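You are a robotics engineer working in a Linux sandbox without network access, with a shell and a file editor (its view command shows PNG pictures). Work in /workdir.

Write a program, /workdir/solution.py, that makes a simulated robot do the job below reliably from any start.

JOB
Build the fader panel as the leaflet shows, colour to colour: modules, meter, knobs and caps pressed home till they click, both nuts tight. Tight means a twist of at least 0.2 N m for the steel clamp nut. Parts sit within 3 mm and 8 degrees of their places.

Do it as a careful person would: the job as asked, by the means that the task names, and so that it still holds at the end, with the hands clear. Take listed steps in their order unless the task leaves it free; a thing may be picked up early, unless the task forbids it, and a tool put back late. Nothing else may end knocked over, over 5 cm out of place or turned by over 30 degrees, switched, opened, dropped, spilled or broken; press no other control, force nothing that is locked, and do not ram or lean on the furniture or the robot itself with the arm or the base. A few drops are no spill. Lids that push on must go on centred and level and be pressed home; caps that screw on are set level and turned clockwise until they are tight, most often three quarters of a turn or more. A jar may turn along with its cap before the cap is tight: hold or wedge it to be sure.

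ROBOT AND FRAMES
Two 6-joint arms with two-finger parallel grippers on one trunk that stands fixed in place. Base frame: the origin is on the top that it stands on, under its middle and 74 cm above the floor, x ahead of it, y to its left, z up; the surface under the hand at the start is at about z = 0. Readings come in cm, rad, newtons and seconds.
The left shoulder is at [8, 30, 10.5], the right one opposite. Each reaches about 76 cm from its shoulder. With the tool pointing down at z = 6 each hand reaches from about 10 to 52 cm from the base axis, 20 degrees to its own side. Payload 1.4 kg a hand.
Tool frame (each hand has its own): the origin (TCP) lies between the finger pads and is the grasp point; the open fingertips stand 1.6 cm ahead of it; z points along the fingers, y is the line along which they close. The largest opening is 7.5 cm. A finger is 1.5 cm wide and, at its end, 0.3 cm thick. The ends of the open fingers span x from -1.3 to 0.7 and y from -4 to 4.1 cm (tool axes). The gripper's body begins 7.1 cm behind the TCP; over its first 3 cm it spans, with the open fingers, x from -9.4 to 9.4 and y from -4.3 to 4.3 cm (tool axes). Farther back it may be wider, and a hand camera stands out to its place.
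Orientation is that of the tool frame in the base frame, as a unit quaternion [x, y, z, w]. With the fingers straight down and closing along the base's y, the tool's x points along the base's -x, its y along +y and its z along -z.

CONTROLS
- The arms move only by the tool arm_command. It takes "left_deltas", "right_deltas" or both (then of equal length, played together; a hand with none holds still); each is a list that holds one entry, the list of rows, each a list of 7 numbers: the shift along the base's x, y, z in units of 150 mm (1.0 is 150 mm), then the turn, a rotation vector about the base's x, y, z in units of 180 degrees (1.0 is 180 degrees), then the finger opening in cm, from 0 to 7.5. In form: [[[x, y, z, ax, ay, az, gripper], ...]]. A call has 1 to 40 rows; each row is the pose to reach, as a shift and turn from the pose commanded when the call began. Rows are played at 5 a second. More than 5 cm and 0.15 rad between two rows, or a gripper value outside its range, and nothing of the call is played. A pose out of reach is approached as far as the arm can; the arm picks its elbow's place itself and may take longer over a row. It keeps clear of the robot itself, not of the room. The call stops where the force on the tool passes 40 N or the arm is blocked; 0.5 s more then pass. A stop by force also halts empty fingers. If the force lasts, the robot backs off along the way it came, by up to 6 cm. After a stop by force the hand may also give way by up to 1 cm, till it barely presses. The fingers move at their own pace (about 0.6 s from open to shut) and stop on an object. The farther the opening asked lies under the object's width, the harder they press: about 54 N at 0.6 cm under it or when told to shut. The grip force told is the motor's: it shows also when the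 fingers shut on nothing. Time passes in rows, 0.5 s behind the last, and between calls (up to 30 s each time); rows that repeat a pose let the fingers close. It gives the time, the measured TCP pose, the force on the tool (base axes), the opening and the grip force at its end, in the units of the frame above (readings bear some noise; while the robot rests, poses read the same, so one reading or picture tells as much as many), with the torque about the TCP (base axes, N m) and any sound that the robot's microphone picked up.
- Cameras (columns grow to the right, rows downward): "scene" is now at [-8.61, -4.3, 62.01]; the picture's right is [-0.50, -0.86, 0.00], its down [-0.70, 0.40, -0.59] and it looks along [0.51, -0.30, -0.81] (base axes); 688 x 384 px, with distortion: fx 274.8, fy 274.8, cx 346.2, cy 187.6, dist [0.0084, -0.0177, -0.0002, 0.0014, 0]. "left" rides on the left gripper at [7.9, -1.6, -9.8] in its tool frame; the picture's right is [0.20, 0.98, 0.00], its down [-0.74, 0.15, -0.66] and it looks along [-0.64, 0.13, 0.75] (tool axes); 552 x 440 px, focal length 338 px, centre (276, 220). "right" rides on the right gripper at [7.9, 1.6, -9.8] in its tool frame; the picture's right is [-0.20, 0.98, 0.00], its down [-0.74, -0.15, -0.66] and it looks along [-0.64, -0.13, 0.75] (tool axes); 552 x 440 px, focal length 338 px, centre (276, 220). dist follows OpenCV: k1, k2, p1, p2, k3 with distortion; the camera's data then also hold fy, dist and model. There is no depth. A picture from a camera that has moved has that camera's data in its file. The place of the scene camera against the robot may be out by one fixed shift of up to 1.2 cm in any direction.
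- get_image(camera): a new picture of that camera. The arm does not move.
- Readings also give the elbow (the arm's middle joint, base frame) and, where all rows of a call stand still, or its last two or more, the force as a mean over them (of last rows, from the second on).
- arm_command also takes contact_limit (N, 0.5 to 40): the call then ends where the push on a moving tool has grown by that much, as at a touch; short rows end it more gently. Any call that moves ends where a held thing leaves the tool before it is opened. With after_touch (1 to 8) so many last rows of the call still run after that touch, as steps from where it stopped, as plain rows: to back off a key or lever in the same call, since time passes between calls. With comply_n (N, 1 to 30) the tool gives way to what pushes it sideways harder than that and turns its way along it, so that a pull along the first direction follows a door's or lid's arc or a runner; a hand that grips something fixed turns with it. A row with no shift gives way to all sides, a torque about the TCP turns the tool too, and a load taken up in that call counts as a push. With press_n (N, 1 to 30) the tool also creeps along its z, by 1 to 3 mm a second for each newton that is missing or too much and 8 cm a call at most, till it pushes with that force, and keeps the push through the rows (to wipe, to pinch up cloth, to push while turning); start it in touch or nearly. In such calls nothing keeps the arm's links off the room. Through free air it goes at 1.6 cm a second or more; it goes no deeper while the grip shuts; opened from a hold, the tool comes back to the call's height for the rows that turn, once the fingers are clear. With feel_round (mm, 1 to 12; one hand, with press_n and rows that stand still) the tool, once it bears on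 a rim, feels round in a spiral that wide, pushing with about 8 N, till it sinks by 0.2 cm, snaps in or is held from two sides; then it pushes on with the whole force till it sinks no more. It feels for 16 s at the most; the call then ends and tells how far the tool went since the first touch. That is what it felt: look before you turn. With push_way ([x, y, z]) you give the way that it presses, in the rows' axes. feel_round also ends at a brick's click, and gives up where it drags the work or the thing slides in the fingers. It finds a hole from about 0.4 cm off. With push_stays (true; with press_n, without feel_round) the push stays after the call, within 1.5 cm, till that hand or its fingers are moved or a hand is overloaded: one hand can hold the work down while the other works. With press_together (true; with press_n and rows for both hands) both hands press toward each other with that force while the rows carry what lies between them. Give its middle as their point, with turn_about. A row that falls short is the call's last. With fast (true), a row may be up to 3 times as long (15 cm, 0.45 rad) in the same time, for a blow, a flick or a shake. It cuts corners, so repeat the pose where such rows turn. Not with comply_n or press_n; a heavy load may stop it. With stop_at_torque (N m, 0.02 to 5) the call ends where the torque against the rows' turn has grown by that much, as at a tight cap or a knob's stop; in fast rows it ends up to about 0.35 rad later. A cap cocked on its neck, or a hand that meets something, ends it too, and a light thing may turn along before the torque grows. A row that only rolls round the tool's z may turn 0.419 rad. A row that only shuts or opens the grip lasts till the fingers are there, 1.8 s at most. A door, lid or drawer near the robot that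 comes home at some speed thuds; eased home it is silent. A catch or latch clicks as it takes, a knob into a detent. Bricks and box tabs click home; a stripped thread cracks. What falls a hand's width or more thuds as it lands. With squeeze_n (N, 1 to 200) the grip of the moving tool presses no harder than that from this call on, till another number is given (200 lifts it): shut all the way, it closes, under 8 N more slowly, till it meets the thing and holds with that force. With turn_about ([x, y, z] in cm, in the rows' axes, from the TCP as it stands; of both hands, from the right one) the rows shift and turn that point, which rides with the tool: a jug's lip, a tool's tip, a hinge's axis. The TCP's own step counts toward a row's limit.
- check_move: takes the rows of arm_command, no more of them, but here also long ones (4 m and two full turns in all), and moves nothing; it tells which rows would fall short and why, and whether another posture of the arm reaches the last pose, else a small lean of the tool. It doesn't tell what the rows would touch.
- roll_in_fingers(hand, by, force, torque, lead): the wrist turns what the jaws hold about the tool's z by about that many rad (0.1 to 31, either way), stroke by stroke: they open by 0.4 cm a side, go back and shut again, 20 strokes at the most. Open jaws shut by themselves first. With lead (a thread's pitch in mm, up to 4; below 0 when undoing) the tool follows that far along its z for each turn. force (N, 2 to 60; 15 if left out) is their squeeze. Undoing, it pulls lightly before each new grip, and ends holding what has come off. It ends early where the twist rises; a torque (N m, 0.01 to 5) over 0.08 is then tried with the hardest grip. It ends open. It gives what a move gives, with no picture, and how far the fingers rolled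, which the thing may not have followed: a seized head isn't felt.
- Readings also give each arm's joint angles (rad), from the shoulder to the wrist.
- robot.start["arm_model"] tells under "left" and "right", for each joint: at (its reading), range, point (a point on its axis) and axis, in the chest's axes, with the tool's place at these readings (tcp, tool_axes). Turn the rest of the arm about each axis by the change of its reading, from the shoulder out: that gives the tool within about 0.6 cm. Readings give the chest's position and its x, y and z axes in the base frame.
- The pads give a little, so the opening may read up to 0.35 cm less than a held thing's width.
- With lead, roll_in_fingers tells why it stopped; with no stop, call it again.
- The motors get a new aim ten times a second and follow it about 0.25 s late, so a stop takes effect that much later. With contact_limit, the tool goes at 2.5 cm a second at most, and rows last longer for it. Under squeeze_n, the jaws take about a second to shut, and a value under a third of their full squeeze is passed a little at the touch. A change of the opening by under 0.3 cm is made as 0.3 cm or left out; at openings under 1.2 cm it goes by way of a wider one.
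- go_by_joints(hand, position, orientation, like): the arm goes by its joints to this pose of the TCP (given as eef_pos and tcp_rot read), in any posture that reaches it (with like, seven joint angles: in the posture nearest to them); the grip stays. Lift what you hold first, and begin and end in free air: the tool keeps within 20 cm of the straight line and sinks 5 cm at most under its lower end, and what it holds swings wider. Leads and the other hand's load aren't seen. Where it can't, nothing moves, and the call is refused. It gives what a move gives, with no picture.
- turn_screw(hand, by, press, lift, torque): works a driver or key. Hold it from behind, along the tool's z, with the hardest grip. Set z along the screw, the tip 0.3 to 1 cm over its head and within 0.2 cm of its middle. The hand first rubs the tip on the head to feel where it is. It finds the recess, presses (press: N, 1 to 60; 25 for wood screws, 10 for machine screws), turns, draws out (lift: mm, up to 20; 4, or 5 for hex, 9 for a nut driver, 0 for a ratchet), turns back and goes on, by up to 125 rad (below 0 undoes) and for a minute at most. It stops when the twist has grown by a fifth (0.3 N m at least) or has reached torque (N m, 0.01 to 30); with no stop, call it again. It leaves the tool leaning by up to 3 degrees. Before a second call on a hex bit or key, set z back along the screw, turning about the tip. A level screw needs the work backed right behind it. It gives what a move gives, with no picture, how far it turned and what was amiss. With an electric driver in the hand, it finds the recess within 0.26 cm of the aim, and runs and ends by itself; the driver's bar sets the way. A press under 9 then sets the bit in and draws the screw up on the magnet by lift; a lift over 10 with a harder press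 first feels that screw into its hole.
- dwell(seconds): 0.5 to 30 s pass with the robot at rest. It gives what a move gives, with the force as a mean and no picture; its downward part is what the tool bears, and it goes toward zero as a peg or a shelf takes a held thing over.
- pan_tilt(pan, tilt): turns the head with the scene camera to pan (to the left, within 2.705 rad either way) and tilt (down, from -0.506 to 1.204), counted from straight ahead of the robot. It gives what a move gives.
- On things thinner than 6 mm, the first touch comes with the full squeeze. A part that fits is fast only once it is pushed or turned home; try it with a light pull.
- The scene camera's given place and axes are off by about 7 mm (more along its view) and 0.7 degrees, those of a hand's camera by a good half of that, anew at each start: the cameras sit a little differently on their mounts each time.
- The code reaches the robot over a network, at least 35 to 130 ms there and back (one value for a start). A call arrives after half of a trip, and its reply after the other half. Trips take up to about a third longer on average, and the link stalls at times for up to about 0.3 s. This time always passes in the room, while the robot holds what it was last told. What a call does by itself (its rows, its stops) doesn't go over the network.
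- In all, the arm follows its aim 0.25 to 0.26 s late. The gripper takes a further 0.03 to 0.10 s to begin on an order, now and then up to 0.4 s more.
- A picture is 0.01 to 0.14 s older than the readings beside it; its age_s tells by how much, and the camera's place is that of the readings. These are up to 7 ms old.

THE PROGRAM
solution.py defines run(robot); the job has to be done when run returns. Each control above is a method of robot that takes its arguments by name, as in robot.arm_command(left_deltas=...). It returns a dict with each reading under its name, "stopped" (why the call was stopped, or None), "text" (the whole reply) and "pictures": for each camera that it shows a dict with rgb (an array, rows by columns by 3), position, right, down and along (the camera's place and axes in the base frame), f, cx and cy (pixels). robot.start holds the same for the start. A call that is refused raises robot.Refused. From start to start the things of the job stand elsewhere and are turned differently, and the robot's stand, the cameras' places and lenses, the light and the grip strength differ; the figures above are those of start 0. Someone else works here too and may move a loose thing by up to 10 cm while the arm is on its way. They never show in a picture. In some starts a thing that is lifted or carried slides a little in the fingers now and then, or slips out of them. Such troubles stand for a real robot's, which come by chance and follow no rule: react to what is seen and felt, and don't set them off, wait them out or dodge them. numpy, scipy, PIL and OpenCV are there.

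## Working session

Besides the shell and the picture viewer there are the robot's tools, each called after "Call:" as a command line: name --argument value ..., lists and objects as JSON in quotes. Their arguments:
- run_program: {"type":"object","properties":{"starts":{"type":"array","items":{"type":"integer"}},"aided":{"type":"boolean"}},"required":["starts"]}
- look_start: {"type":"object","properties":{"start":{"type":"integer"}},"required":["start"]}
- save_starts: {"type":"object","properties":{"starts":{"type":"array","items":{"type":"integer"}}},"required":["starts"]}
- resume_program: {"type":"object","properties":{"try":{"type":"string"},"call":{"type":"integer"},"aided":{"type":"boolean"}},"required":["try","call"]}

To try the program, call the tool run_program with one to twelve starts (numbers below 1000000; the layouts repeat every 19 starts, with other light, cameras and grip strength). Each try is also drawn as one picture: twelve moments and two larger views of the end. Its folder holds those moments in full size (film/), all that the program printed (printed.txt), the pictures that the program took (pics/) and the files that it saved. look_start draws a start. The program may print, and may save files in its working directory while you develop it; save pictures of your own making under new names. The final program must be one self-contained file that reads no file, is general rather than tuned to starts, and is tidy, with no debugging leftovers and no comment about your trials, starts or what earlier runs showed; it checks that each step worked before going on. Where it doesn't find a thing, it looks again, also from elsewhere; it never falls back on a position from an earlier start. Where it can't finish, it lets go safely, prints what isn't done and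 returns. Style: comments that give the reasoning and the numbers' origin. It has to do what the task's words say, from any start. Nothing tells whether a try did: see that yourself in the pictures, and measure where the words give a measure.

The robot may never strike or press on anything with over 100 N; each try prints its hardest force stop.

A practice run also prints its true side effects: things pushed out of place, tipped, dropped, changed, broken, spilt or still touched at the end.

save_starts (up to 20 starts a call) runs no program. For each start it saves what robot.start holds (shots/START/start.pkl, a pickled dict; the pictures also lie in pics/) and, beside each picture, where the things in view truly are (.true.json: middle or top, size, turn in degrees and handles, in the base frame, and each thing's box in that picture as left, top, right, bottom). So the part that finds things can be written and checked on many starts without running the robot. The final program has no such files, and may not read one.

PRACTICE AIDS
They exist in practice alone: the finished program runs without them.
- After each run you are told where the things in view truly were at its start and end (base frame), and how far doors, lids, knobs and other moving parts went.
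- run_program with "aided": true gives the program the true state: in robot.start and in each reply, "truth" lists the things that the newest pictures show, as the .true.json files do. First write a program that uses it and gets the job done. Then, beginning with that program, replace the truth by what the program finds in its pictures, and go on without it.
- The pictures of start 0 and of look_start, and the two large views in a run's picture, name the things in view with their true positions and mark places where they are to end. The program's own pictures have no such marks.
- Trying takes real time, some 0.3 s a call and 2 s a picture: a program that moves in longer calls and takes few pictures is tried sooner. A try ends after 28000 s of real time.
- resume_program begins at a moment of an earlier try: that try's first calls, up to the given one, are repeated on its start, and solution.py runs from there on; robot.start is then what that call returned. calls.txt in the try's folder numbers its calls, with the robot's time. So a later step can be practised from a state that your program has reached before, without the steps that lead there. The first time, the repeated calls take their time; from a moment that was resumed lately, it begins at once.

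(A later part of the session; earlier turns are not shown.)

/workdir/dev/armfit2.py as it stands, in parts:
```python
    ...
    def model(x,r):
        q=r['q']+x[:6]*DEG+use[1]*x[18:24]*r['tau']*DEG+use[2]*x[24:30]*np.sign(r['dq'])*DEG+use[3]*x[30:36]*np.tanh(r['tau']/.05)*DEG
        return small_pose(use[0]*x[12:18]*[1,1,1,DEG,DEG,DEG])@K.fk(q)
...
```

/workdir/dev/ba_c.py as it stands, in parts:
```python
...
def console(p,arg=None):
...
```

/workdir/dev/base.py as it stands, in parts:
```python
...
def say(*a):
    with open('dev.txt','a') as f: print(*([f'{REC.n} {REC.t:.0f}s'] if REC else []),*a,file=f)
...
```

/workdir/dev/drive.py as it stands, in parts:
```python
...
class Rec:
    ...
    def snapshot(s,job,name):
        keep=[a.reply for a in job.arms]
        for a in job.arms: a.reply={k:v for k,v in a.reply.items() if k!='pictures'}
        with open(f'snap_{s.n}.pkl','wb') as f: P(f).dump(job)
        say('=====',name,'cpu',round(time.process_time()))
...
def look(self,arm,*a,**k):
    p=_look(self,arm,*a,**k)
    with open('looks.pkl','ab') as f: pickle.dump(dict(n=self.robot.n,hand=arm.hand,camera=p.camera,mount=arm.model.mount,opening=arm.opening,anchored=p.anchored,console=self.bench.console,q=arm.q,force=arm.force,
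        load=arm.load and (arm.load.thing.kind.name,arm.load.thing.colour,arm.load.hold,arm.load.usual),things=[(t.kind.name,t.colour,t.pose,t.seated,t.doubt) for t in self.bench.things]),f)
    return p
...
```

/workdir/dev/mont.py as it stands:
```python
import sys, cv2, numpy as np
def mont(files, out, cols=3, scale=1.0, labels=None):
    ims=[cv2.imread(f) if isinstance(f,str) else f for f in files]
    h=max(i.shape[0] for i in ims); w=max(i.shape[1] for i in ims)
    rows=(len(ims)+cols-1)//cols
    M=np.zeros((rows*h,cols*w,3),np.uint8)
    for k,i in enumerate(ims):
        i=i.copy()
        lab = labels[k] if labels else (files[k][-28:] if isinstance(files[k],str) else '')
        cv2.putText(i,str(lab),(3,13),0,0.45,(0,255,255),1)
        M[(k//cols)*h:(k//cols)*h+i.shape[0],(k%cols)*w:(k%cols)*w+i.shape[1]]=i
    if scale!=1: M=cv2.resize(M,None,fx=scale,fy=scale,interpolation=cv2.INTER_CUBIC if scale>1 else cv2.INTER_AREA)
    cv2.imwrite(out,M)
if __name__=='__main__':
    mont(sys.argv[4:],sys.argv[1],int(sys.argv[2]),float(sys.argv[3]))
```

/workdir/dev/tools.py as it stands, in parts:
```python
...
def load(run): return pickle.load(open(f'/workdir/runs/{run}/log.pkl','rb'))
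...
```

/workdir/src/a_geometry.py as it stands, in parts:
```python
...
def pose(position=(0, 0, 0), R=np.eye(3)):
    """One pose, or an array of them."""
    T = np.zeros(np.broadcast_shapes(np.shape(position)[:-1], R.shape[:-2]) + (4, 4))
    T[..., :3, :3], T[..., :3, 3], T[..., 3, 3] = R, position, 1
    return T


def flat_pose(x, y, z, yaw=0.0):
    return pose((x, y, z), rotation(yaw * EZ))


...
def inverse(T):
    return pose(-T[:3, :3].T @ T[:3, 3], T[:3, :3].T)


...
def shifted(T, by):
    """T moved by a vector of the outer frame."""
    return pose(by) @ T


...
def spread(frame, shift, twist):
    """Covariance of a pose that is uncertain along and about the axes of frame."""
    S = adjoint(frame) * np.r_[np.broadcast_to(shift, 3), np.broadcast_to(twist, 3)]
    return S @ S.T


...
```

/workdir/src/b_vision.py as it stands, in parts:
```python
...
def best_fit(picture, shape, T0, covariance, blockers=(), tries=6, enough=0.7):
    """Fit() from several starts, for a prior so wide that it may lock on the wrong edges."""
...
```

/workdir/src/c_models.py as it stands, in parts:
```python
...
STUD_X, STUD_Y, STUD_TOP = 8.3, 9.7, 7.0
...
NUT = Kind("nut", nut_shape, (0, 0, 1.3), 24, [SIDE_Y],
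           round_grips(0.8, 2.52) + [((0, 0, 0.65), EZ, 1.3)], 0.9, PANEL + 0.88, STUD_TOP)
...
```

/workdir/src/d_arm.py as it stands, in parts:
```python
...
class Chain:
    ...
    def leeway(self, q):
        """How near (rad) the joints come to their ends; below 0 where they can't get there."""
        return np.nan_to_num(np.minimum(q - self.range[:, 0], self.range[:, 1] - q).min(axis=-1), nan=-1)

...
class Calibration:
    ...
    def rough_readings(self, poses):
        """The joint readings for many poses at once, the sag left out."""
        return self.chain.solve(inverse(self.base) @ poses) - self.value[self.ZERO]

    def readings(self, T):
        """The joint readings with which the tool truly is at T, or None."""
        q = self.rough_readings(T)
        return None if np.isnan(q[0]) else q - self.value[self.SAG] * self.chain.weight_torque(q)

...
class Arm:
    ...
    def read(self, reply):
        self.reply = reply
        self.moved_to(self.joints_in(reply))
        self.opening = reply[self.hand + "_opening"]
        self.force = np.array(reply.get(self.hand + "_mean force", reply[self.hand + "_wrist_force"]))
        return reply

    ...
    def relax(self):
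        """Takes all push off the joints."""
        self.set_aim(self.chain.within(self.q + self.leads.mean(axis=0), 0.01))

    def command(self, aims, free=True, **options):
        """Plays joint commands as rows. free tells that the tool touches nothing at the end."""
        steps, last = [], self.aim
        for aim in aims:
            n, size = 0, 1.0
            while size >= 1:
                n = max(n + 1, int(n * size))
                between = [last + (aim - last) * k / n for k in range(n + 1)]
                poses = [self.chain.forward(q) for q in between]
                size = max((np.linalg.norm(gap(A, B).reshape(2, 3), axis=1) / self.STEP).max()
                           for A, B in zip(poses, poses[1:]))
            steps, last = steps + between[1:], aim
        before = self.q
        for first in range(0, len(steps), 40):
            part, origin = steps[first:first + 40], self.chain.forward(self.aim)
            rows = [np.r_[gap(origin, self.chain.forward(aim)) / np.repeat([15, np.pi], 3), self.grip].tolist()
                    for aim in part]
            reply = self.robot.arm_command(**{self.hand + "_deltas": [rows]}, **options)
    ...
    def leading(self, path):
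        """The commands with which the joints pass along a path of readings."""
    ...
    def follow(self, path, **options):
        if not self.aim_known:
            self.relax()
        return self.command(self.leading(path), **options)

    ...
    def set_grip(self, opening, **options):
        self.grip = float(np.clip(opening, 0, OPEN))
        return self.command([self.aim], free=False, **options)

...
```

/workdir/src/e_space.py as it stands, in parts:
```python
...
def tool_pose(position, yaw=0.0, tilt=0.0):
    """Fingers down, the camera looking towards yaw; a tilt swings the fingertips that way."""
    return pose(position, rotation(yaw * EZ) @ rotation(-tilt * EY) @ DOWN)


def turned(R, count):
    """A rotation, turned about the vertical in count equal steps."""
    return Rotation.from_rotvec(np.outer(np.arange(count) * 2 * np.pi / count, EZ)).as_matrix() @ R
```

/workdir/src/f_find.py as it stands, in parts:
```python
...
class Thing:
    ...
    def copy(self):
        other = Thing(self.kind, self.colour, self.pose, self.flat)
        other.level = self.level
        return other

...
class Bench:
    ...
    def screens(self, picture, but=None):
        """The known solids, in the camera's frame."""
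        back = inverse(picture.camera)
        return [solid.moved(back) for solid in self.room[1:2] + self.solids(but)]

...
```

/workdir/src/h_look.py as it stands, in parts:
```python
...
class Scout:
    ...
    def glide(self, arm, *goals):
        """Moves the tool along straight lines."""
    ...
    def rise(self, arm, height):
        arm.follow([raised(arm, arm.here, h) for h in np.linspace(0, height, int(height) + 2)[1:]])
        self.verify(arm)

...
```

```bash
cd /workdir; cat src/i_job.py dev/drive.py dev/base.py dev/x.py dev/x1.py dev/x2.py dev/v.py solution.py
```

```text
from h_look import *

# ---------------------------------------------------------------------------
# The job.
# ---------------------------------------------------------------------------


def heard(reply, sound):
    return any(line.startswith("heard") and sound in line for line in reply["text"].splitlines())


class Job(Scout):
    HOVER = 3.0  # the last look at a part is from this far above the grip

    def approach(self, kind, colour, home):
        """Brings a hand over a part, until the look from there confirms the plan."""
        arm, picture = None, None
        for _ in range(8):
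            thing = self.find(kind, colour)
            move = self.planner.plan(thing, home)
            say(' plan', thing, thing.middle, round(np.degrees(np.arccos(np.clip(thing.pose[2, 2], -1, 1)))), round(thing.doubt, 2), thing.sure, move and (move.arm.hand, move.direct, round(move.cost, 1), round(np.degrees(np.arccos(-move.pick[2, 2]))), move.opening))  # DEV
            fresh = picture in thing.views[:1]
            if move is None or fresh and not thing.sure:
                arm, picture = None, self.inspect(thing.middle, thing.views)
                continue
            q = move.arm.reaches(shifted(move.pick, -self.HOVER * move.down), 0.03)
            q = raised(move.arm, move.arm.model.readings(move.pick), self.HOVER) if q is None else q
            shift, twist = np.linalg.norm(gap(move.arm.tool, move.arm.model.tool(q)).reshape(2, 3), axis=1)
            if fresh and arm is move.arm and shift < 1.5 and twist < 0.35:
                return thing, move, q
            arm = move.arm
            arm.grip = move.opening
            self.travel(arm, q)
            picture = self.study(arm)
        raise Trouble(f"no sure way to take the {thing}")

    def take(self, kind, colour, home):
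        thing, move, q = self.approach(kind, colour, home)
        arm = move.arm
        arm.grip = move.opening
        self.glide(arm, shifted(move.pick, -2.0 * move.down), move.pick)
        arm.settle(move.pick, (0.15, 0.15, 0.1), 1.5 * DEG, tries=3)
        say(' at pick', gap(move.pick, arm.tool)[:3], arm.force)  # DEV
        hold = inverse(arm.tool) @ thing.pose
        arm.set_grip(0)
        say(' gripped', arm.opening, move.width)  # DEV
        self.bench.forget(thing)
        if abs(arm.opening - move.width + 0.05) > 0.35:
            self.let_go(arm, move.opening)
            self.bench.leads.append((thing.middle, colour or kind))
            raise Trouble(f"the fingers didn't get the {thing} as planned")
        arm.load = Load(thing, hold, move.width)
        self.rise(arm, self.HOVER)
        if not self.look(arm).shows_load:
            raise Trouble(f"the {thing} isn't seen in the fingers")
        return arm, move

    def let_go(self, arm, opening):
        arm.load = None
        arm.relax()
        arm.set_grip(opening)
        self.rise(arm, self.HOVER)

    def lay_down(self, arm, home):
        """Lays the load on a free place, turned as far upright as the hand can."""
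        load, bench = arm.load, self.bench
        thing = load.thing
        for _ in range(4):
            found = self.planner.set_down(arm, thing, inverse(load.hold), load.width, home)
            if found is None:
                raise Trouble(f"no place for the {thing}")
            T = found[1] @ load.hold
            self.travel(arm, raised(arm, arm.model.readings(found[1]), self.HOVER))
            self.study(arm)
            points = apply(T, thing.kind.points)
            moved = np.linalg.norm(gap(T, found[1] @ load.hold).reshape(2, 3), axis=1) > (0.4, 0.1)
            if not moved.any() and Obstacles(bench.solids()).clearance(points) > 0.8:
                break
        goal = T @ inverse(load.hold)
        say(' lay down at', apply(T, thing.kind.middle), round(np.degrees(np.arccos(np.clip(T[2, 2], -1, 1)))), round(found[0], 1))  # DEV
        # Commanded 2 mm too deep, the soft arm sets it down with about 2 N.
        self.glide(arm, shifted(goal, 1.5 * EZ), shifted(goal, -0.2 * EZ))
        self.let_go(arm, load.width + RELEASE + 0.6)
        R = righted(T[:3, :3])
        lying = Thing(thing.kind, thing.colour, pose(apply(T, thing.kind.middle) - R @ thing.kind.middle, R))
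        lying.pose = lying.rested()
        bench.things.append(lying)
        self.study(arm)

    def aim(self, arm, T):
        """Brings the load to a pose over the console, by the pictures."""
        load = arm.load
        reach = np.ptp(load.thing.kind.corners, axis=0) / 2
        twist = np.minimum(0.07 / np.array([reach[1], reach[0], reach.max()]), 1.5 * DEG) * (2, 2, 1)
        for attempt in range(6):
            picture = self.look(arm)
            miss = gap(T, arm.tool @ load.hold)
            say('  aim', miss[:3], miss[3:] / DEG)  # DEV
            if not picture.shows_load or not picture.anchored:
                continue
            if np.linalg.norm(miss / np.r_[0.08, 0.08, 0.25, 1.5 * twist]) < 1.3:
                return
            goal = T @ inverse(load.hold)
            if arm.reaches(goal, 0.015) is None:
                raise Trouble(f"the {load.thing} sits too badly in the fingers")
            if np.linalg.norm(miss[:3]) > 0.5:
                self.glide(arm, goal)
            arm.settle(goal, (0.06, 0.06, 0.15), twist, load.hold[:3, 3], tries=4)
            self.verify(arm)

    def height(self, arm):
        """How high the load's underside is over the table."""
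        self.look(arm, pressing=True)
        T = arm.tool @ arm.load.hold
        arm.model.drift = np.eye(4)
        return T

    def put_in(self, arm, target):
        load = arm.load
        thing, kind = load.thing, load.thing.kind
        above = shifted(target, (kind.brim - kind.seat + 0.35) * EZ)
        self.travel(arm, raised(arm, arm.model.readings(above @ inverse(load.hold)), 0.8))
        for attempt in range(4):
            self.aim(arm, above)
            goal = target @ inverse(load.hold)
            drift = arm.model.drift
            arm.follow(arm.line(shifted(goal, 0.0 * EZ), 0.4), free=False)
            self.verify(arm)
            T = self.height(arm)
            arm.model.drift = drift
            say('  down', gap(target, T)[:3], gap(target, T)[3:] / DEG, arm.force)  # DEV
            if T[2, 3] < kind.brim - 0.25 or kind is NUT:
                break
            self.glide(arm, above @ inverse(load.hold))
        if kind is NUT:
            return self.screw_on(arm, target)
        for force in (4,) if kind is BAR else (14, 20, 26, 32):
            reply = arm.command([arm.pushing(goal, load.hold[:3, 3], -force * EZ)], free=False)
            T = self.height(arm)  # DEV
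            arm.model.drift = drift  # DEV
            say('  press', force, gap(target, T)[:3], gap(target, T)[3:] / DEG, arm.force)  # DEV
            if heard(reply, "snap") or reply["stopped"]:
                break
        arm.command([arm.pushing(goal, load.hold[:3, 3], -1 * EZ)], free=False)
        self.let_go(arm, load.width + RELEASE)
        self.confirm(arm, thing, target)

    def confirm(self, arm, thing, target):
        picture = self.look(arm)
        back = inverse(picture.camera)
        fit = best_fit(picture, thing.shape, back @ target, spread(back @ target, (0.05, 0.05, 0.3), 2 * DEG), self.bench.screens(picture))
        miss = gap(target, picture.camera @ fit.T)
        say(' confirm', thing, round(fit.support, 2), miss[:3], miss[3:] / DEG)  # DEV
        self.bench.seat(thing, target)

    def screw_on(self, arm, target):
        load = arm.load
        for _ in range(3):
            reply = arm.read(self.robot.roll_in_fingers(hand=arm.hand, by=12.0, force=20, torque=0.35, lead=1.0))
            arm.aim_known = False
            arm.grip = arm.opening
            self.look(arm, pressing=True)
            say('  rolled', reply['text'])  # DEV
        self.let_go(arm, load.width + RELEASE)
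        self.confirm(arm, load.thing, target)

    def install(self, kind, colour, home):
        for attempt in range(6):
            try:
                arm, move = self.take(kind, colour, home)
                target = self.planner.way_home(arm, home) if move.direct else None
                if target is None:
                    self.lay_down(arm, home)
                else:
                    self.put_in(arm, target)
                    return True
            except Trouble as trouble:
                say('TROUBLE', trouble)  # DEV
                for arm in self.arms:
                    if arm.load:
                        self.lay_down(arm, home)
        return False

    def work(self):
        if self.bench is None:  # DEV
            self.survey()
        for step in STEPS:
            for kind, colour, x, y in step:
                home = self.bench.console @ flat_pose(x, y, kind.seat)
                if not any(t.seated and np.allclose(t.pose[:3, 3], home[:3, 3], atol=0.5) for t in self.bench.things):
                    self.robot.snapshot(self, f'{colour} {kind.name}')  # DEV
                    self.install(kind, colour, home)
        for arm in self.arms:
            if not arm.parked:
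                self.park(arm)
import sys; sys.path[:0]=['/workdir/dev','/workdir/src']
from i_job import *
import base, pickle, traceback, json, copyreg, os
np.set_printoptions(precision=2,suppress=True,linewidth=200,legacy='1.25')
def extra(r): return [l for l in r['text'].split('\n') if not l.startswith(('left','right','chest','head','time','stops so far','stopped in'))]
KINDS={k.name:k for k in (MODULE,METER,BAR,NUT,KNOB,FADER,KEY)}
class P(pickle.Pickler):
    def persistent_id(s,o):
        if isinstance(o,Kind): return ('kind',o.name)
        if isinstance(o,Rec): return ('robot',)
        if isinstance(o,Picture): return ('pic',o.camera)
        if isinstance(o,(Shape,Fit)): return ('none',)
class U(pickle.Unpickler):
    def persistent_load(s,p): return KINDS[p[1]] if p[0]=='kind' else s.robot if p[0]=='robot' else None
def load_snap(path,R=None):
    u=U(open(path,'rb')); u.robot=R; job=u.load(); B=job.bench; B.frame=CONSOLE.moved(B.console)
    for t in B.things: t.shape=t.kind.shapes[t.colour]; t.views=[]
    for t in B.things:
        if t.seated: t.pose[2,3]=t.kind.seat
    B.built=Shape.joined([CONSOLE]+[t.shape.moved(inverse(B.console)@t.pose) for t in B.things if t.seated])
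    for a in job.arms:
        if a.load: a.load.thing.shape=a.load.thing.kind.shapes[a.load.thing.colour]
    return job
class Rec:
    def __init__(s,robot,n=0): s.r=robot; s.start=robot.start; s.Refused=robot.Refused; s.n=n; s.truth={}; s.t=0; base.REC=s
    def snapshot(s,job,name):
        keep=[a.reply for a in job.arms]
        for a in job.arms: a.reply={k:v for k,v in a.reply.items() if k!='pictures'}
        with open(f'snap_{s.n}.pkl','wb') as f: P(f).dump(job)
        say('=====',name,'cpu',round(time.process_time()))
    def __getattr__(s,name):
        f=getattr(s.r,name)
        def g(**kw):
            s.n+=1; r=f(**kw); s.t=r.get('time_s',s.t)
            for t in r.get('truth') or []: s.truth[t['name']]=t
            if name not in('get_image','check_move') and (extra(r) or r['stopped']): say('   !',name,r['stopped'],extra(r))
            return r
        return g
_look=Scout.look
def look(self,arm,*a,**k):
    p=_look(self,arm,*a,**k)
    with open('looks.pkl','ab') as f: pickle.dump(dict(n=self.robot.n,hand=arm.hand,camera=p.camera,mount=arm.model.mount,opening=arm.opening,anchored=p.anchored,console=self.bench.console,q=arm.q,force=arm.force,
        load=arm.load and (arm.load.thing.kind.name,arm.load.thing.colour,arm.load.hold,arm.load.usual),things=[(t.kind.name,t.colour,t.pose,t.seated,t.doubt) for t in self.bench.things]),f)
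    return p
Scout.look=look
_cmd=Arm.command
def command(self,aims,free=True,**o):
    rec=dict(n=self.robot.n,hand=self.hand,aim0=self.aim.copy(),q0=self.q.copy(),side0=self.side.copy(),aims=np.array(aims),free=free,known=self.aim_known,leads=self.leads.copy(),t0=self.robot.t,o=o)
    r=_cmd(self,aims,free,**o); rec.update(q1=self.q.copy(),t1=self.robot.t,force=self.force,tau=self.chain.weight_torque(self.q),stopped=r['stopped'])
    with open('moves.pkl','ab') as f: pickle.dump(rec,f)
    return r
Arm.command=command
def run(robot):
    R=Rec(robot)
    if robot.start['time_s']<1: job=Job(R)
    else:
        run,n,*rest=open('/workdir/dev/resume.txt').read().split(); R.n=int(n); job=load_snap(f'/workdir/runs/{run}/snap_{n}.pkl',R)
        if rest:
            import importlib; Job.work=importlib.import_module(rest[0]).experiment
    try: job.work()
    except Exception: say(traceback.format_exc()); print(traceback.format_exc()[-600:])
import numpy as np, time, os, pickle
from scipy.spatial.transform import Rotation as Rot
DOWN = Rot.from_quat([0,1,0,0])
def ori(yaw, pitch=0, roll=0):
    return Rot.from_euler('z',yaw,degrees=True)*Rot.from_euler('y',-pitch,degrees=True)*Rot.from_euler('x',roll,degrees=True)*DOWN
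class Bot:
    def __init__(s, robot):
        s.r=robot; st=robot.start; s.last=st
        s.cmd={h:(np.array(st[h+'_eef_pos']),Rot.from_quat(st[h+'_tcp_rot'])) for h in ('left','right')}
        s.g={h:7.5 for h in s.cmd}
        s.log=[]
    def move(s,h,p,R=None,g=None,hold=2,step=3,**kw):
        p0,R0=s.cmd[h]
        if R is None: R=R0
        if g is not None: s.g[h]=g
        d=np.array(p,float)-p0; rv=(R*R0.inv()).as_rotvec()
        n=int(max(1,np.ceil(np.linalg.norm(d)/step),np.ceil(np.linalg.norm(rv)/0.13)))
        rows=[[float(v) for v in [*(d*k/n/15),*(rv*k/n/np.pi),s.g[h]]] for k in range(1,n+1)]
        rows+=[rows[-1]]*hold
        r=s.r.arm_command(**{h+'_deltas':[rows]},**kw); s.last=r
        s.cmd[h]=(np.array(p,float),R)
        e=np.array(r[h+'_eef_pos'])-p; er=np.degrees((Rot.from_quat(r[h+'_tcp_rot'])*R.inv()).as_rotvec())
        extra=[l for l in r['text'].split('\n') if not l.startswith(('left','right','chest','head','time'))]
        say(h,np.round(p,2),'err',e.round(2),er.round(1),'F',r[h+'_wrist_force'],'op',r[h+'_opening'],r['stopped'] or '',extra or '')
        return r
    def pic(s,c,tag=''):
        r=s.r.get_image(camera=c)
        s.log.append(dict(cam=c,tag=tag,pic=r['pictures'][c],read={k:v for k,v in s.last.items() if k not in('pictures',)},keys=list(r.keys()),truth=r.get('truth')))
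        return r
    def save(s):
        pickle.dump(dict(log=s.log,start={k:v for k,v in s.r.start.items()}),open('log.pkl','wb'))
REC=None
def say(*a):
    with open('dev.txt','a') as f: print(*([f'{REC.n} {REC.t:.0f}s'] if REC else []),*a,file=f)
def goto(b,K,h,p,R,**kw):
    """joint-space path, played as rows"""
    p0,R0=b.cmd[h]; q0,_=K.ik(p0,R0,np.array(b.last[h+'_joint angles'])[[0,1,3,4,5,6]].clip(K.rng[:,0]+.04,K.rng[:,1]-.04)); q1,e=K.ik(np.array(p,float),R)
    if e>.05: say('unreachable',p,e); return False
    n=int(np.clip(np.abs(q1-q0).sum()/0.1,2,36)); rows=[]
    for k in range(1,n+1):
        T=K.fk(q0+(q1-q0)*k/n); rows.append([float(v) for v in [*((T[:3,3]-p0)/15),*((Rot.from_matrix(T[:3,:3])*R0.inv()).as_rotvec()/np.pi),b.g[h]]])
    b.last=b.r.arm_command(**{h+'_deltas':[rows+[rows[-1]]*2]},fast=True); b.cmd[h]=(np.array(p,float),R)
    say(h,np.round(p,1),np.round(np.array(b.last[h+'_eef_pos'])-p,2),b.last['stopped'],[l for l in b.last['text'].split('\n') if not l.startswith(('left','right','chest','head','time'))]); return True
from i_job import *
from base import say
E2=np.eye(6)[1]
def lever(arm,q,point): return -arm.chain.jacobian(q, apply(arm.chain.forward(q), point))[2,1]
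def lifted(arm,T,h):
    """pose of the load from which the shoulder alone lowers it by h to T"""
    hold=arm.load.hold; q=arm.model.readings(T@inverse(hold))
    return arm.model.tool(q-h/lever(arm,q,hold[:3,3])*E2)@hold
def dip(arm,d,n=1):
    q=arm.here; s=d/lever(arm,q,arm.load.hold[:3,3])*E2
    return arm.follow([q+s*k/n for k in range(1,n+1)],free=False)
def aim(job,arm,T,tol=0.05,tries=7):
    load=arm.load
    reach = np.ptp(load.thing.kind.corners, axis=0) / 2
    twist = np.minimum(0.07 / np.array([reach[1], reach[0], reach.max()]), 1.5 * DEG) * (2, 2, 1)
    for attempt in range(tries):
        job.look(arm); miss=gap(T,arm.tool@load.hold)
        say('  aim',miss[:3],miss[3:]/DEG)
        if np.linalg.norm(miss/np.r_[tol,tol,0.12,1.5*twist])<1.3: return
        goal=T@inverse(load.hold)
        if np.linalg.norm(miss[:3])>0.5: job.glide(arm,goal)
        arm.settle(goal,(0.8*tol,0.8*tol,0.1),twist,load.hold[:3,3],tries=4)
def measure(job,arm,target,tag):
    drift=arm.model.drift
    job.look(arm,pressing=True); T=arm.tool@arm.load.hold; arm.model.drift=drift
    m=gap(target,T); say(' ##',tag,m[:3],'z',round(T[2,3],2),m[3:]/DEG,'F',arm.force,'hold',apply(arm.load.hold,arm.load.point),'op',arm.opening)
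    return T
def fetch(job,kind,colour,x,y):
    home=job.bench.console@flat_pose(x,y,kind.seat)
    for _ in range(3):
        arm,move=job.take(kind,colour,home)
        target=job.planner.way_home(arm,home) if move.direct else None
        if target is not None: return arm,target
        job.lay_down(arm,home)
from x import *
def experiment(job):
    for kind,colour,brim in ((KNOB,'red',5.8),(FADER,'red',5.75),(KEY,'red',5.45)):
        arm,target=fetch(job,kind,colour,POST_X[kind.name],BAY_Y[colour]); load=arm.load
        at=shifted(target,(brim-target[2,3])*EZ)
        job.travel(arm, raised(arm, arm.model.readings(at @ inverse(load.hold)), 1.2))
        for off in ((0,0),(.1,0),(-.1,0),(0,.1),(0,-.1),(0,0)):
            say('== offset',kind.name,off)
            aim(job,arm,lifted(arm,shifted(at,np.r_[off,0]),0.25))
            dip(arm,0.6,2); T=measure(job,arm,target,'dipped')
            dip(arm,-0.5)
            if off==(0,0) and 0: pass
        dip(arm,0.5); measure(job,arm,target,'dipped again')
        job.robot.snapshot(job,'touch')
        goal=target@inverse(load.hold)
        for force in (3,6,10,15,20,26):
            reply=arm.command([arm.pushing(goal,load.hold[:3,3],-force*EZ)],free=False)
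            measure(job,arm,target,f'press {force}')
            if heard(reply,'snap') or heard(reply,'click'): break
        arm.command([arm.pushing(goal, load.hold[:3, 3], -1 * EZ)], free=False)
        job.let_go(arm, load.width + RELEASE)
        job.confirm(arm, load.thing, target)
from x import *
def spun(T,a): return pose(T[:3,3],rotation(a*EZ)@T[:3,:3])
def experiment(job):
    for a in job.arms: del a.model.sightings[12:]
    arm,target=fetch(job,NUT,None,STUD_X,STUD_Y); load=arm.load
    at=shifted(target,(7.0-target[2,3])*EZ)
    ok=[a for a in np.arange(-4,4,.2) if arm.reaches(spun(at,a)@inverse(load.hold),0.05) is not None]
    say('reach',np.round(ok,1))
    job.travel(arm, raised(arm, arm.model.readings(at @ inverse(load.hold)), 1.2))
    aim(job,arm,lifted(arm,at,0.3))
    for k in range(3):
        dip(arm,0.5,1); T=measure(job,arm,target,'dipped'); say(arm.q)
    job.robot.snapshot(job,'nut on')
    for k in range(7):
        path=[arm.model.readings(shifted(spun(pose(np.r_[at[:2,3],T[2,3]],at[:3,:3]),-(k*.5+j*.1)),-0.4*EZ)@inverse(load.hold)) for j in range(1,6)]
        if any(q is None or arm.chain.leeway(q)<.03 for q in path): break
        r=arm.follow(path,free=False); T=measure(job,arm,target,f'turned {k}'); say(r['right_wrist_torque'],arm.q)
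    job.robot.snapshot(job,'nut turned')
    arm.command([arm.pushing(shifted(arm.tool,0*EZ),load.hold[:3,3],3*EZ)],free=False); measure(job,arm,target,'pulled')
    arm.relax(); measure(job,arm,target,'relaxed')
    job.let_go(arm,3.6); job.confirm(arm,load.thing,shifted(target,(T[2,3]-target[2,3])*EZ))
"""v.py RUN n1,n2,.. [half scale cols] [o]  -> view/a.png ; crops round the TCP, turned upright; o = overlay"""
import sys,glob,json,pickle; sys.path[:0]=['/workdir/dev','/workdir/src']
from i_job import *
from mont import mont
from tools import draw
KINDS={k.name:k for k in (MODULE,METER,BAR,NUT,KNOB,FADER,KEY)}
def looks(run):
    out={}
    with open(f'/workdir/runs/{run}/looks.pkl','rb') as f:
        while True:
            try: l=pickle.load(f); out[l['n']]=l
            except EOFError: return out
@functools.lru_cache(None)
def files(run):
    ns=[int(l.split()[0]) for l in open(f'/workdir/runs/{run}/calls.txt') if 'get_image' in l]
    fs=sorted((f for f in glob.glob(f'/workdir/runs/{run}/pics/*.png') if '/000_' not in f),key=lambda f:int(f.split('/')[-1].split('_')[0]))
    return dict(zip(ns[::-1],fs[::-1]))
def picture(run,n,l=None):
    f=files(run)[n]; d=json.load(open(f[:-4]+'.json')); d['rgb']=cv2.imread(f)[...,::-1]
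    p=Picture(d,f[:-4].split('_')[-1])
    if l: p.camera=l['camera']; p.blockers=[s.moved(inverse(l['mount'])) for s in gripper_solids(l['opening'])]
    return p
if __name__=='__main__':
    run=sys.argv[1]; ns=[int(v) for v in sys.argv[2].split(',')]; h,s,cols=(int(sys.argv[3]),float(sys.argv[4]),int(sys.argv[5])) if len(sys.argv)>5 else (0,1,3)
    ov=sys.argv[-1]=='o'; L=looks(run); ims=[]
    for n in ns:
        l=L.get(n); p=picture(run,n,l); im=p.rgb[...,::-1]; im=np.clip((im/max(120,np.percentile(im,99)))**.7*255,0,255).astype(np.uint8)
        im=cv2.resize(im,None,fx=s,fy=s,interpolation=cv2.INTER_CUBIC)
        if ov and l:
            if l['load']: draw(p,KINDS[l['load'][0]].shapes[l['load'][1]],inverse(l['mount'])@l['load'][2],im,s=s)
            for k,c,T,seated,d in l['things']:
                if not seated: draw(p,KINDS[k].shapes[c],inverse(p.camera)@T,im,s=s,col=(255,0,255))
        if h: H=int(h*s); u,v=int(276*s),int(200*s); im=im[v-H:v+H,u-H:u+H]
        ims.append(cv2.rotate(im,cv2.ROTATE_180) if p.name!='scene' else im)
    mont(ims,'/workdir/view/a.png',cols,1,ns)
import os; os.environ['OPENBLAS_NUM_THREADS']='1'
import sys; sys.path[:0]=['/workdir/dev','/workdir/src']
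from drive import run
```

```bash
cd /workdir; sed -n 1,200p runs/020_start6/dev.txt | cut -c1-230 | tail -45; tail -5 runs/020_start6/calls.txt | cut -c1-200; ls runs/020_start6; python3 - <<'E'
import pickle
s=pickle.load(open('/workdir/shots/0/start.pkl','rb'))
print(s.keys())
E
```

```text
256 274s  at pick [ 0.1  -0.03 -0.  ] [2.6 0.6 0.9]
257 275s  gripped 2.44 2.52
259 276s    look right free 0.98 20 load 0.92 [ 0.04 -0.02  0.99] [-0.32 -0.11  0.03]
259 276s reach [-3.2 -3.  -2.8 -2.6 -2.4 -2.2 -2.  -1.8 -1.6 -1.4 -1.2 -1.  -0.8 -0.6 -0.4 -0.2  0.   0.2  0.4  0.6  0.8  3.2  3.4  3.6  3.8]
261 280s    look right 0.6 218 4.1 [-0.17  0.11  0.05] [0.04 0.07 0.24] load 0.87 [ 0.05 -0.    0.94] [-0.76 -0.45  0.07]
261 280s   aim [-0.81  0.34  0.93] [-0.58  1.29  0.81]
267 284s    look right 0.61 205 3.1 [ 0.05 -0.12 -0.09] [-0.18  0.03  0.1 ] load 0.91 [ 0.05 -0.    0.92] [-0.56 -0.22  0.06]
267 284s   aim [ 0.26 -0.14 -0.05] [-0.14 -0.05 -0.78]
272 288s    look right free 0.6 192 load 0.89 [0.06 0.   0.92] [-0.53 -0.25  0.06]
272 288s   aim [-0.03  0.02 -0.04] [ 0.39  0.65 -0.7 ]
274 288s    look right 0.65 198 0.7 [-0.02  0.02  0.03] [ 0.3  -0.09  0.57] load 0.88 [0.07 0.01 0.9 ] [-0.5  -0.1   0.06]
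274 288s  ## dipped [-0.04  0.04  1.43] z 7.04 [ 0.57  0.46 -0.08] F [-2.5 -1.6 -0.6] hold [0.07 0.01 0.9 ] op 2.44
274 288s [ 0.73  0.61  1.15  1.32  1.46 -1.15]
276 289s    look right 0.69 200 0.6 [-0.01  0.02  0.06] [ 0.27 -0.13  0.54] load 0.89 [0.04 0.   0.94] [-0.53 -0.34  0.06]
276 289s  ## dipped [-0.06  0.05  1.15] z 6.76 [ 0.49  0.8  -0.1 ] F [-2.6 -1.6 -0.1] hold [0.04 0.   0.94] op 2.44
276 289s [ 0.73  0.62  1.15  1.32  1.46 -1.15]
278 290s    look right 0.69 200 0.7 [-0.02  0.01  0.01] [ 0.37 -0.11  0.56] load 0.86 [0.04 0.   0.94] [-0.55 -0.36  0.06]
278 290s  ## dipped [-0.07  0.04  1.02] z 6.63 [ 0.52  0.93 -0.09] F [-1.1 -0.9 -0.4] hold [0.04 0.   0.94] op 2.44
278 290s [ 0.73  0.62  1.15  1.32  1.46 -1.15]
278 290s ===== nut on cpu 2
280 292s    look right 0.8 123 1.3 [-0.1   0.13 -0.06] [ 0.08 -1.18  0.26] load 0.86 [0.07 0.   0.94] [ 0.18 -0.09 -0.02]
280 292s  ## turned 0 [-0.06  0.1   0.58] z 6.19 [  0.39  -1.61 -27.04] F [-4.5 -3.9 -3. ] hold [0.07 0.   0.94] op 2.42
280 292s [0.02, 0.1, 0.07] [ 0.72  0.64  1.13  1.28  1.5  -0.69]
282 294s    look right 0.83 117 0.7 [-0.09 -0.01 -0.03] [-0.61 -0.31  0.13] load 0.85 [ 0.04 -0.    0.98] [ 0.06 -0.23 -0.01]
282 294s  ## turned 1 [0.03 0.08 0.48] z 6.09 [  0.08  -0.69 -55.66] F [-3.1 -1.3 -0.6] hold [ 0.04 -0.    0.98] op 2.42
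282 294s [-0.12, 0.01, 0.05] [ 0.69  0.67  1.09  1.28  1.54 -0.22]
284 295s    look right 0.79 136 1.1 [ 0.03  0.09 -0.08] [-0.74  0.79  0.13] load 0.94 [ 0.06 -0.    0.95] [-0.14 -0.31  0.01]
284 295s  ## turned 2 [0.06 0.05 0.44] z 6.05 [ -0.6    0.05 -84.46] F [3.3 2.9 1.6] hold [ 0.06 -0.    0.95] op 2.42
284 295s [-0.01, -0.02, 0.05] [0.66 0.66 1.1  1.28 1.59 0.25]
286 297s    look right 0.73 223 0.9 [ 0.04 -0.03 -0.11] [-0.81 -0.28  0.03] load 0.59 [0.06 0.   0.92] [-0.03 -0.65  0.  ]
286 297s  ## turned 3 [ 0.07 -0.07  0.4 ] z 6.01 [   0.12   -1.32 -113.19] F [3.1 3.4 2.3] hold [0.06 0.   0.92] op 2.42
286 297s [0.04, -0.07, 0.05] [0.63 0.65 1.12 1.31 1.62 0.72]
288 299s    look right 0.66 432 0.3 [-0.    0.08  0.03] [-0.04  0.05  0.05] load 0.9 [ 0.05 -0.    0.94] [-0.1  -1.17  0.01]
288 299s  ## turned 4 [ 0.06 -0.02  0.56] z 6.18 [   1.01   -0.56 -141.78] F [4.  2.6 2.8] hold [ 0.05 -0.    0.94] op 2.42
288 299s [0.13, -0.09, 0.03] [0.61 0.61 1.19 1.32 1.64 1.2 ]
290 301s    look right 0.79 649 0.6 [-0.    0.07  0.05] [ 0.03 -0.15  0.56] load 0.87 [ 0.08 -0.01  0.94] [ 0.09 -1.14 -0.01]
290 301s  ## turned 5 [ 0.   -0.02  0.55] z 6.17 [   0.38    0.27 -170.27] F [3.2 3.  0.7] hold [ 0.08 -0.01  0.94] op 2.39
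290 301s [0.16, -0.22, 0.07] [0.6  0.56 1.27 1.33 1.62 1.7 ]
290 301s ===== nut turned cpu 2
292 302s    look right 0.8 676 0.6 [-0.06 -0.03 -0.06] [-0.15  0.22 -0.42] load 0.87 [ 0.1  -0.    0.93] [ 0.05 -1.   -0.  ]
292 302s  ## pulled [ 0.   -0.01  0.56] z 6.17 [   0.07    0.51 -171.91] F [ 0.  -1.  -7.2] hold [ 0.1  -0.    0.93] op 2.39
294 303s    look right 0.8 669 0.3 [-0.01 -0.   -0.01] [-0.07  0.12 -0.25] load 0.86 [0.1  0.   0.92] [ 0.01 -1.03  0.  ]
294 303s  ## relaxed [ 0.01 -0.01  0.56] z 6.17 [   0.13    0.49 -171.74] F [-1.1 -0.1 -3.4] hold [0.1  0.   0.92] op 2.39
298 306s    look right 0.8 863 2.6 [-0.02 -0.02 -0.03] [-0.01  0.07 -0.22]
298 306s  confirm nut 0.77 [0.03 0.02 0.07] [-0.01 -1.27  0.47]
294 302.6 s get_image
295 303.5 s go_by_joints
296 304.5 s arm_command
297 305.9 s arm_command
298 305.9 s get_image
calls.txt
dev.txt
film
film.png
looks.pkl
moves.pkl
pics
printed.txt
snap_278.pkl
snap_290.pkl
solution.py
dict_keys(['stopped', 'text', 'time_s', 'left_eef_pos', 'left_tcp_rot', 'left_wrist_force', 'left_wrist_torque', 'left_opening', 'left_gripper_force', 'left_joint angles', 'left_elbow', 'right_eef_pos', 'right_tcp_rot', 'right_wrist_force', 'right_wrist_torque', 'right_opening', 'right_gripper_force', 'right_joint angles', 'right_elbow', 'chest position', 'chest axes', 'head pan, tilt', 'pictures', 'arm_model'])
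```

```bash
cd /workdir; python3 - <<'E'
import re
s=open('src/d_arm.py').read()
s=s.replace("""        steps, last = [], self.aim
        for aim in aims:""","""        steps, last, most = [], self.aim, self.STEP * (3 if options.get("fast") else 1)
        for aim in aims:""").replace("axis=1) / self.STEP).max()","axis=1) / most).max()")
open('src/d_arm.py','w').write(s)
E
cat > dev/x3.py <<'E'
from x import *
def ring(job,arm,axis):
    best=[]
    for pitch in PITCHES[3:-3]:
        R=turned(tool_pose(np.zeros(3),0,pitch)[:3,:3],48)[::-1]
        poses=pose(axis[:3,3]+0.95*EZ-R@(0.05,0,1.0),R)
        good=arm.chain.leeway(arm.model.rough_readings(poses))>0.07
        runs=np.cumprod([np.roll(good,-k) for k in range(48)],axis=0).sum(0)
        k=np.argmax(runs); say('pitch',round(pitch/DEG),runs[k])
        if runs[k]-abs(pitch)/(6*DEG)>len(best)-(abs(bp)/(6*DEG) if len(best) else 0): best=np.roll(poses,-k,axis=0)[:runs[k]]; bp=pitch
    return best
def nut_z(job,arm,target,z):
    picture=job.look(arm); back=inverse(picture.camera); T=shifted(target,(z-target[2,3])*EZ)
    fit=best_fit(picture,NUT.shapes[None],back@T,spread(back@T,(0.03,0.03,0.3),1*DEG),job.bench.screens(picture))
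    m=gap(target,picture.camera@fit.T); say(' nut',round(fit.support,2),fit.count,m[:3],m[3:]/DEG); return target[2,3]+m[2]
def experiment(job):
    arm=job.arms[1]; target=job.bench.console@flat_pose(STUD_X,STUD_Y,NUT.seat); z=6.17
    arm.load=None; arm.set_grip(3.8)
    poses=ring(job,arm,target); path=[arm.model.readings(T) for T in poses]
    k=int(np.argmin([np.linalg.norm(gap(T,arm.tool)[3:]) for T in poses])); say(len(path),k)
    job.glide(arm,poses[k])
    for stroke in range(14):
        arm.grip=3.8; arm.follow(path[:k+1][::-3]+[path[0]],fast=True)
        z=nut_z(job,arm,target,z); say('off',gap(poses[0],arm.tool)[:3])
        job.robot.snapshot(job,'stroke')
        arm.set_grip(0,squeeze_n=12); say('grip',arm.opening,arm.reply['right_gripper_force'],arm.reply['right_wrist_torque'])
        r=arm.follow(path,free=False,stop_at_torque=0.15); k=int(np.argmin([np.abs(q-arm.q).max() for q in path]))
        say('stroke',stroke,k,r['stopped'],r['right_wrist_torque'],arm.force,arm.opening)
        if r['stopped']:
            job.robot.snapshot(job,'stopped'); break
        arm.set_grip(3.8)
    arm.relax(); arm.set_grip(3.8); z=nut_z(job,arm,target,z)
    arm.follow(path[:k+1][::-3]+[path[0],path[2]],fast=True); z=nut_z(job,arm,target,z)
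    arm.set_grip(0,squeeze_n=200); say('grip',arm.opening,arm.reply['right_gripper_force'],arm.reply['right_wrist_torque'])
    q0=arm.q.copy(); a=path[2]; d=(path[3]-path[2])/(2*np.pi/48)
    for t in (.02,.04,.06,.08,.1,.12):
        r=arm.command(arm.leading([path[2]+d*t])[-1:] if 0 else [path[2]+d*t+np.where(d>0,arm.leads[1],arm.leads[0])],free=False)
        say('twist',t,r['right_wrist_torque'],arm.force,(arm.q-q0)*1000)
    arm.relax(); arm.set_grip(3.8); z=nut_z(job,arm,target,z); job.rise(arm,3); job.look(arm)
E
echo "020_start6 290 x3" > dev/resume.txt
```

```text
(no output)
```

Call:
resume_program --try "020_start6" --call 290

```text
start 6: the program ran to its end; ended at 469 s after 68 calls; force stops 0; side effects: none; picture: runs/021_start6/film.png
truly, at the start (base frame, cm): module clamp bar middle [46.5, -13.5, 2.3], turned -90.0 degrees; red channel module middle [29.5, -36.5, 3.1], turned -90.0 degrees; red fader cap middle [11.4, 4.1, 0.7], turned -107.0 degrees; red square keycap middle [43.5, 3.5, 1.6], turned -90.0 degrees; yellow channel module middle [29.5, -44.5, 3.1], turned -90.0 degrees; yellow gain knob middle [49.2, 22.3, 1.9], turned -147.0 degrees; yellow fader cap middle [42.5, -39.1, 1.7], turned -45.0 degrees; blue channel module middle [29.5, 11.5, 3.1], turned -90.0 degrees; blue gain knob middle [16.8, -50.7, 0.8], turned 92.0 degrees; blue square keycap middle [30.7, 27.5, 0.6], turned 167.0 degrees; green channel module middle [29.5, 3.5, 3.1], turned -90.0 degrees; green gain knob middle [36.9, 24.5, 0.9], turned 93.0 degrees; green fader cap middle [46.1, -52.5, 1.7], turned 33.0 degrees; green square keycap middle [11.4, 16.3, 0.6], turned 30.0 degrees; needle meter middle [45.7, -30.5, 2.8], turned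 -90.0 degrees; steel clamp nut middle [37.5, 33.8, 0.7], turned 110.0 degrees
truly, at the end (base frame, cm): module clamp bar middle [38.3, -13.4, 5.6], turned 90.0 degrees; red channel module middle [30.0, -7.2, 4.1], turned -90.0 degrees; red gain knob middle [28.5, -52.5, 1.9], turned -90.0 degrees; red fader cap middle [11.4, 4.1, 0.7], turned -107.0 degrees; red square keycap middle [43.5, 3.5, 1.6], turned -90.0 degrees; yellow channel module middle [30.0, -11.4, 4.1], turned -90.0 degrees; yellow gain knob middle [49.2, 22.3, 1.9], turned -147.0 degrees; yellow square keycap middle [38.5, -54.1, 1.6], turned -123.0 degrees; blue channel module middle [30.0, -15.6, 4.1], turned -90.0 degrees; blue gain knob middle [16.8, -50.7, 0.8], turned 92.0 degrees; blue fader cap middle [33.2, -51.8, 1.7], turned -118.0 degrees; blue square keycap middle [30.7, 27.5, 0.6], turned 167.0 degrees; green channel module middle [30.0, -19.8, 4.1], turned -90.0 degrees; green gain knob middle [36.9, 24.5, 0.9], turned 93.0 degrees; green fader cap middle [46.1, -52.5, 1.7], turned 33.0 degrees; green square keycap middle [11.4, 16.3, 0.6], turned 30.0 degrees
```

```bash
cd /workdir; cut -c1-200 runs/021_start6/dev.txt | grep -v "look right"; cat runs/021_start6/printed.txt | tail -20
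```

```text
291 302s pitch -18 6
291 302s pitch -12 7
291 302s pitch -6 9
291 302s pitch 0 32
291 302s pitch 6 31
291 302s pitch 12 31
291 302s pitch 18 29
291 302s 32 29
294 306s  nut 0.75 79 [0.04 0.05 0.75] [-0.83 -0.59 -0.03]
294 306s off [ 0.1  -0.48  0.12]
294 306s ===== stroke cpu 1
295 308s grip 2.46 8.8 [-0.01, -0.06, -0.08]
296 316s stroke 0 31 None [0.03, -0.06, 0.09] [ 3.5  2.5 -0.1] 2.44
299 320s  nut 0.78 81 [0.01 0.01 0.55] [-0.1   0.11 -0.09]
299 320s off [ 0.31 -0.37  0.11]
299 320s ===== stroke cpu 1
300 322s grip 2.44 15.0 [-0.02, 0.08, -0.06]
301 332s stroke 1 31 None [-0.06, -0.05, 0.06] [4.  2.3 1.3] 2.39
304 336s  nut 0.82 80 [0.03 0.03 0.55] [-0.03 -0.15 -0.09]
304 336s off [ 0.16 -0.38 -0.08]
304 336s ===== stroke cpu 1
305 338s grip 2.46 8.2 [-0.02, -0.07, -0.01]
306 346s stroke 2 31 None [0.0, -0.1, 0.06] [2.8 2.7 0.4] 2.44
309 350s  nut 0.86 80 [0.02 0.03 0.46] [-0.08 -0.16 -0.11]
309 350s off [ 0.15 -0.35  0.11]
309 350s ===== stroke cpu 1
310 352s grip 2.53 12.6 [-0.01, -0.02, -0.04]
311 361s stroke 3 31 None [0.05, -0.13, 0.06] [3.7 2.2 0.3] 2.53
314 365s  nut 0.83 80 [0.06 0.07 0.56] [-1.13 -0.34 -0.09]
314 365s off [ 0.09 -0.14  0.12]
314 365s ===== stroke cpu 1
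315 367s grip 2.51 9.6 [-0.04, 0.03, -0.06]
316 376s stroke 4 31 None [0.07, -0.16, 0.08] [3.8 1.8 0.3] 2.37
319 380s  nut 0.83 81 [0.05 0.05 0.38] [-0.2  -0.25 -0.09]
319 380s off [ 0.17 -0.27  0.04]
319 380s ===== stroke cpu 2
320 382s grip 2.44 8.8 [-0.05, 0.07, -0.08]
321 393s stroke 5 31 None [0.02, -0.21, 0.04] [2.2 1.9 0.7] 2.37
324 397s  nut 0.82 80 [0.04 0.01 0.32] [-0.12 -0.15 -0.05]
324 397s off [ 0.05 -0.38  0.17]
324 397s ===== stroke cpu 2
325 399s grip 2.53 13.6 [0.04, -0.05, -0.04]
326 408s stroke 6 31 None [-0.02, -0.1, 0.06] [3.  3.1 1.5] 2.53
329 412s  nut 0.74 80 [0.07 0.07 0.3 ] [-1.08  0.62 -0.04]
329 412s off [ 0.06 -0.04 -0.04]
329 412s ===== stroke cpu 2
330 414s grip 2.53 10.3 [-0.07, -0.02, -0.05]
331 424s stroke 7 31 None [0.03, -0.12, 0.05] [3.3 1.8 0.1] 2.53
334 428s  nut 0.78 80 [0.07 0.07 0.23] [-0.72  0.39 -0.  ]
334 428s off [ 0.03 -0.17  0.1 ]
334 428s ===== stroke cpu 2
335 429s grip 2.53 10.9 [-0.11, 0.03, -0.02]
336 440s stroke 8 31 None [-0.07, 0.09, 0.04] [4.8 1.8 0.4] 2.53
339 444s  nut 0.78 80 [0.07 0.07 0.14] [-0.61  0.34 -0.13]
339 444s off [ 0.01 -0.08  0.  ]
339 444s ===== stroke cpu 2
340 446s grip 2.53 9.9 [-0.11, 0.01, -0.01]
341 455s    ! arm_command stopped in row 26 (right hand): the torque grew by the amount asked; the commanded pose is now the measured one []
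341 455s stroke 9 23 stopped in row 26 (right hand): the torque grew by the amount asked; the commanded pose is now the measured one [-0.04, 0.02, -0.06] [-1.6 -0.6 -0.2] 2.37
341 455s ===== stopped cpu 2
344 457s  nut 0.79 80 [0.   0.03 0.09] [-0.18 -0.35 -0.05]
346 460s  nut 0.72 80 [0.08 0.1  0.35] [-2.17  0.6   0.01]
347 461s grip 2.46 53.8 [0.03, -0.01, 0.07]
348 462s twist 0.02 [-0.28, 0.16, 0.1] [-2.  -2.3  0.2] [-1.  0.  0.  0. -4.  7.]
349 463s twist 0.04 [-0.19, 0.18, 0.1] [-2.  -2.9 -0.3] [-3.  1. -3.  2. -4. 21.]
350 463s twist 0.06 [0.16, -0.16, 0.14] [-4.  -4.6  0.1] [ -3.   8. -14.   7.  -4.  45.]
351 464s twist 0.08 [0.13, -0.13, 0.09] [-3.  -4.3  0.6] [ -3.  14. -21.  11.  -4.  68.]
352 465s twist 0.1 [-0.01, 0.01, 0.09] [-2.  -4.1 -0.3] [ -1.  15. -24.  12.  -4.  84.]
353 466s twist 0.12 [0.12, -0.14, 0.13] [-3.5 -4.2 -0.1] [ -3.  21. -35.  16.  -4. 106.]
356 467s  nut 0.76 78 [0.04 0.   0.09] [ 0.45  0.57 -0.03]
```

```bash
cd /workdir; grep get_image runs/021_start6/calls.txt | tail -14 | awk '{printf $1","}'; python3 dev/v.py 021_start6 294,324,339,344,356,358 0 1 3
```

```text
294,299,304,309,314,319,324,329,334,339,344,346,356,358,
```

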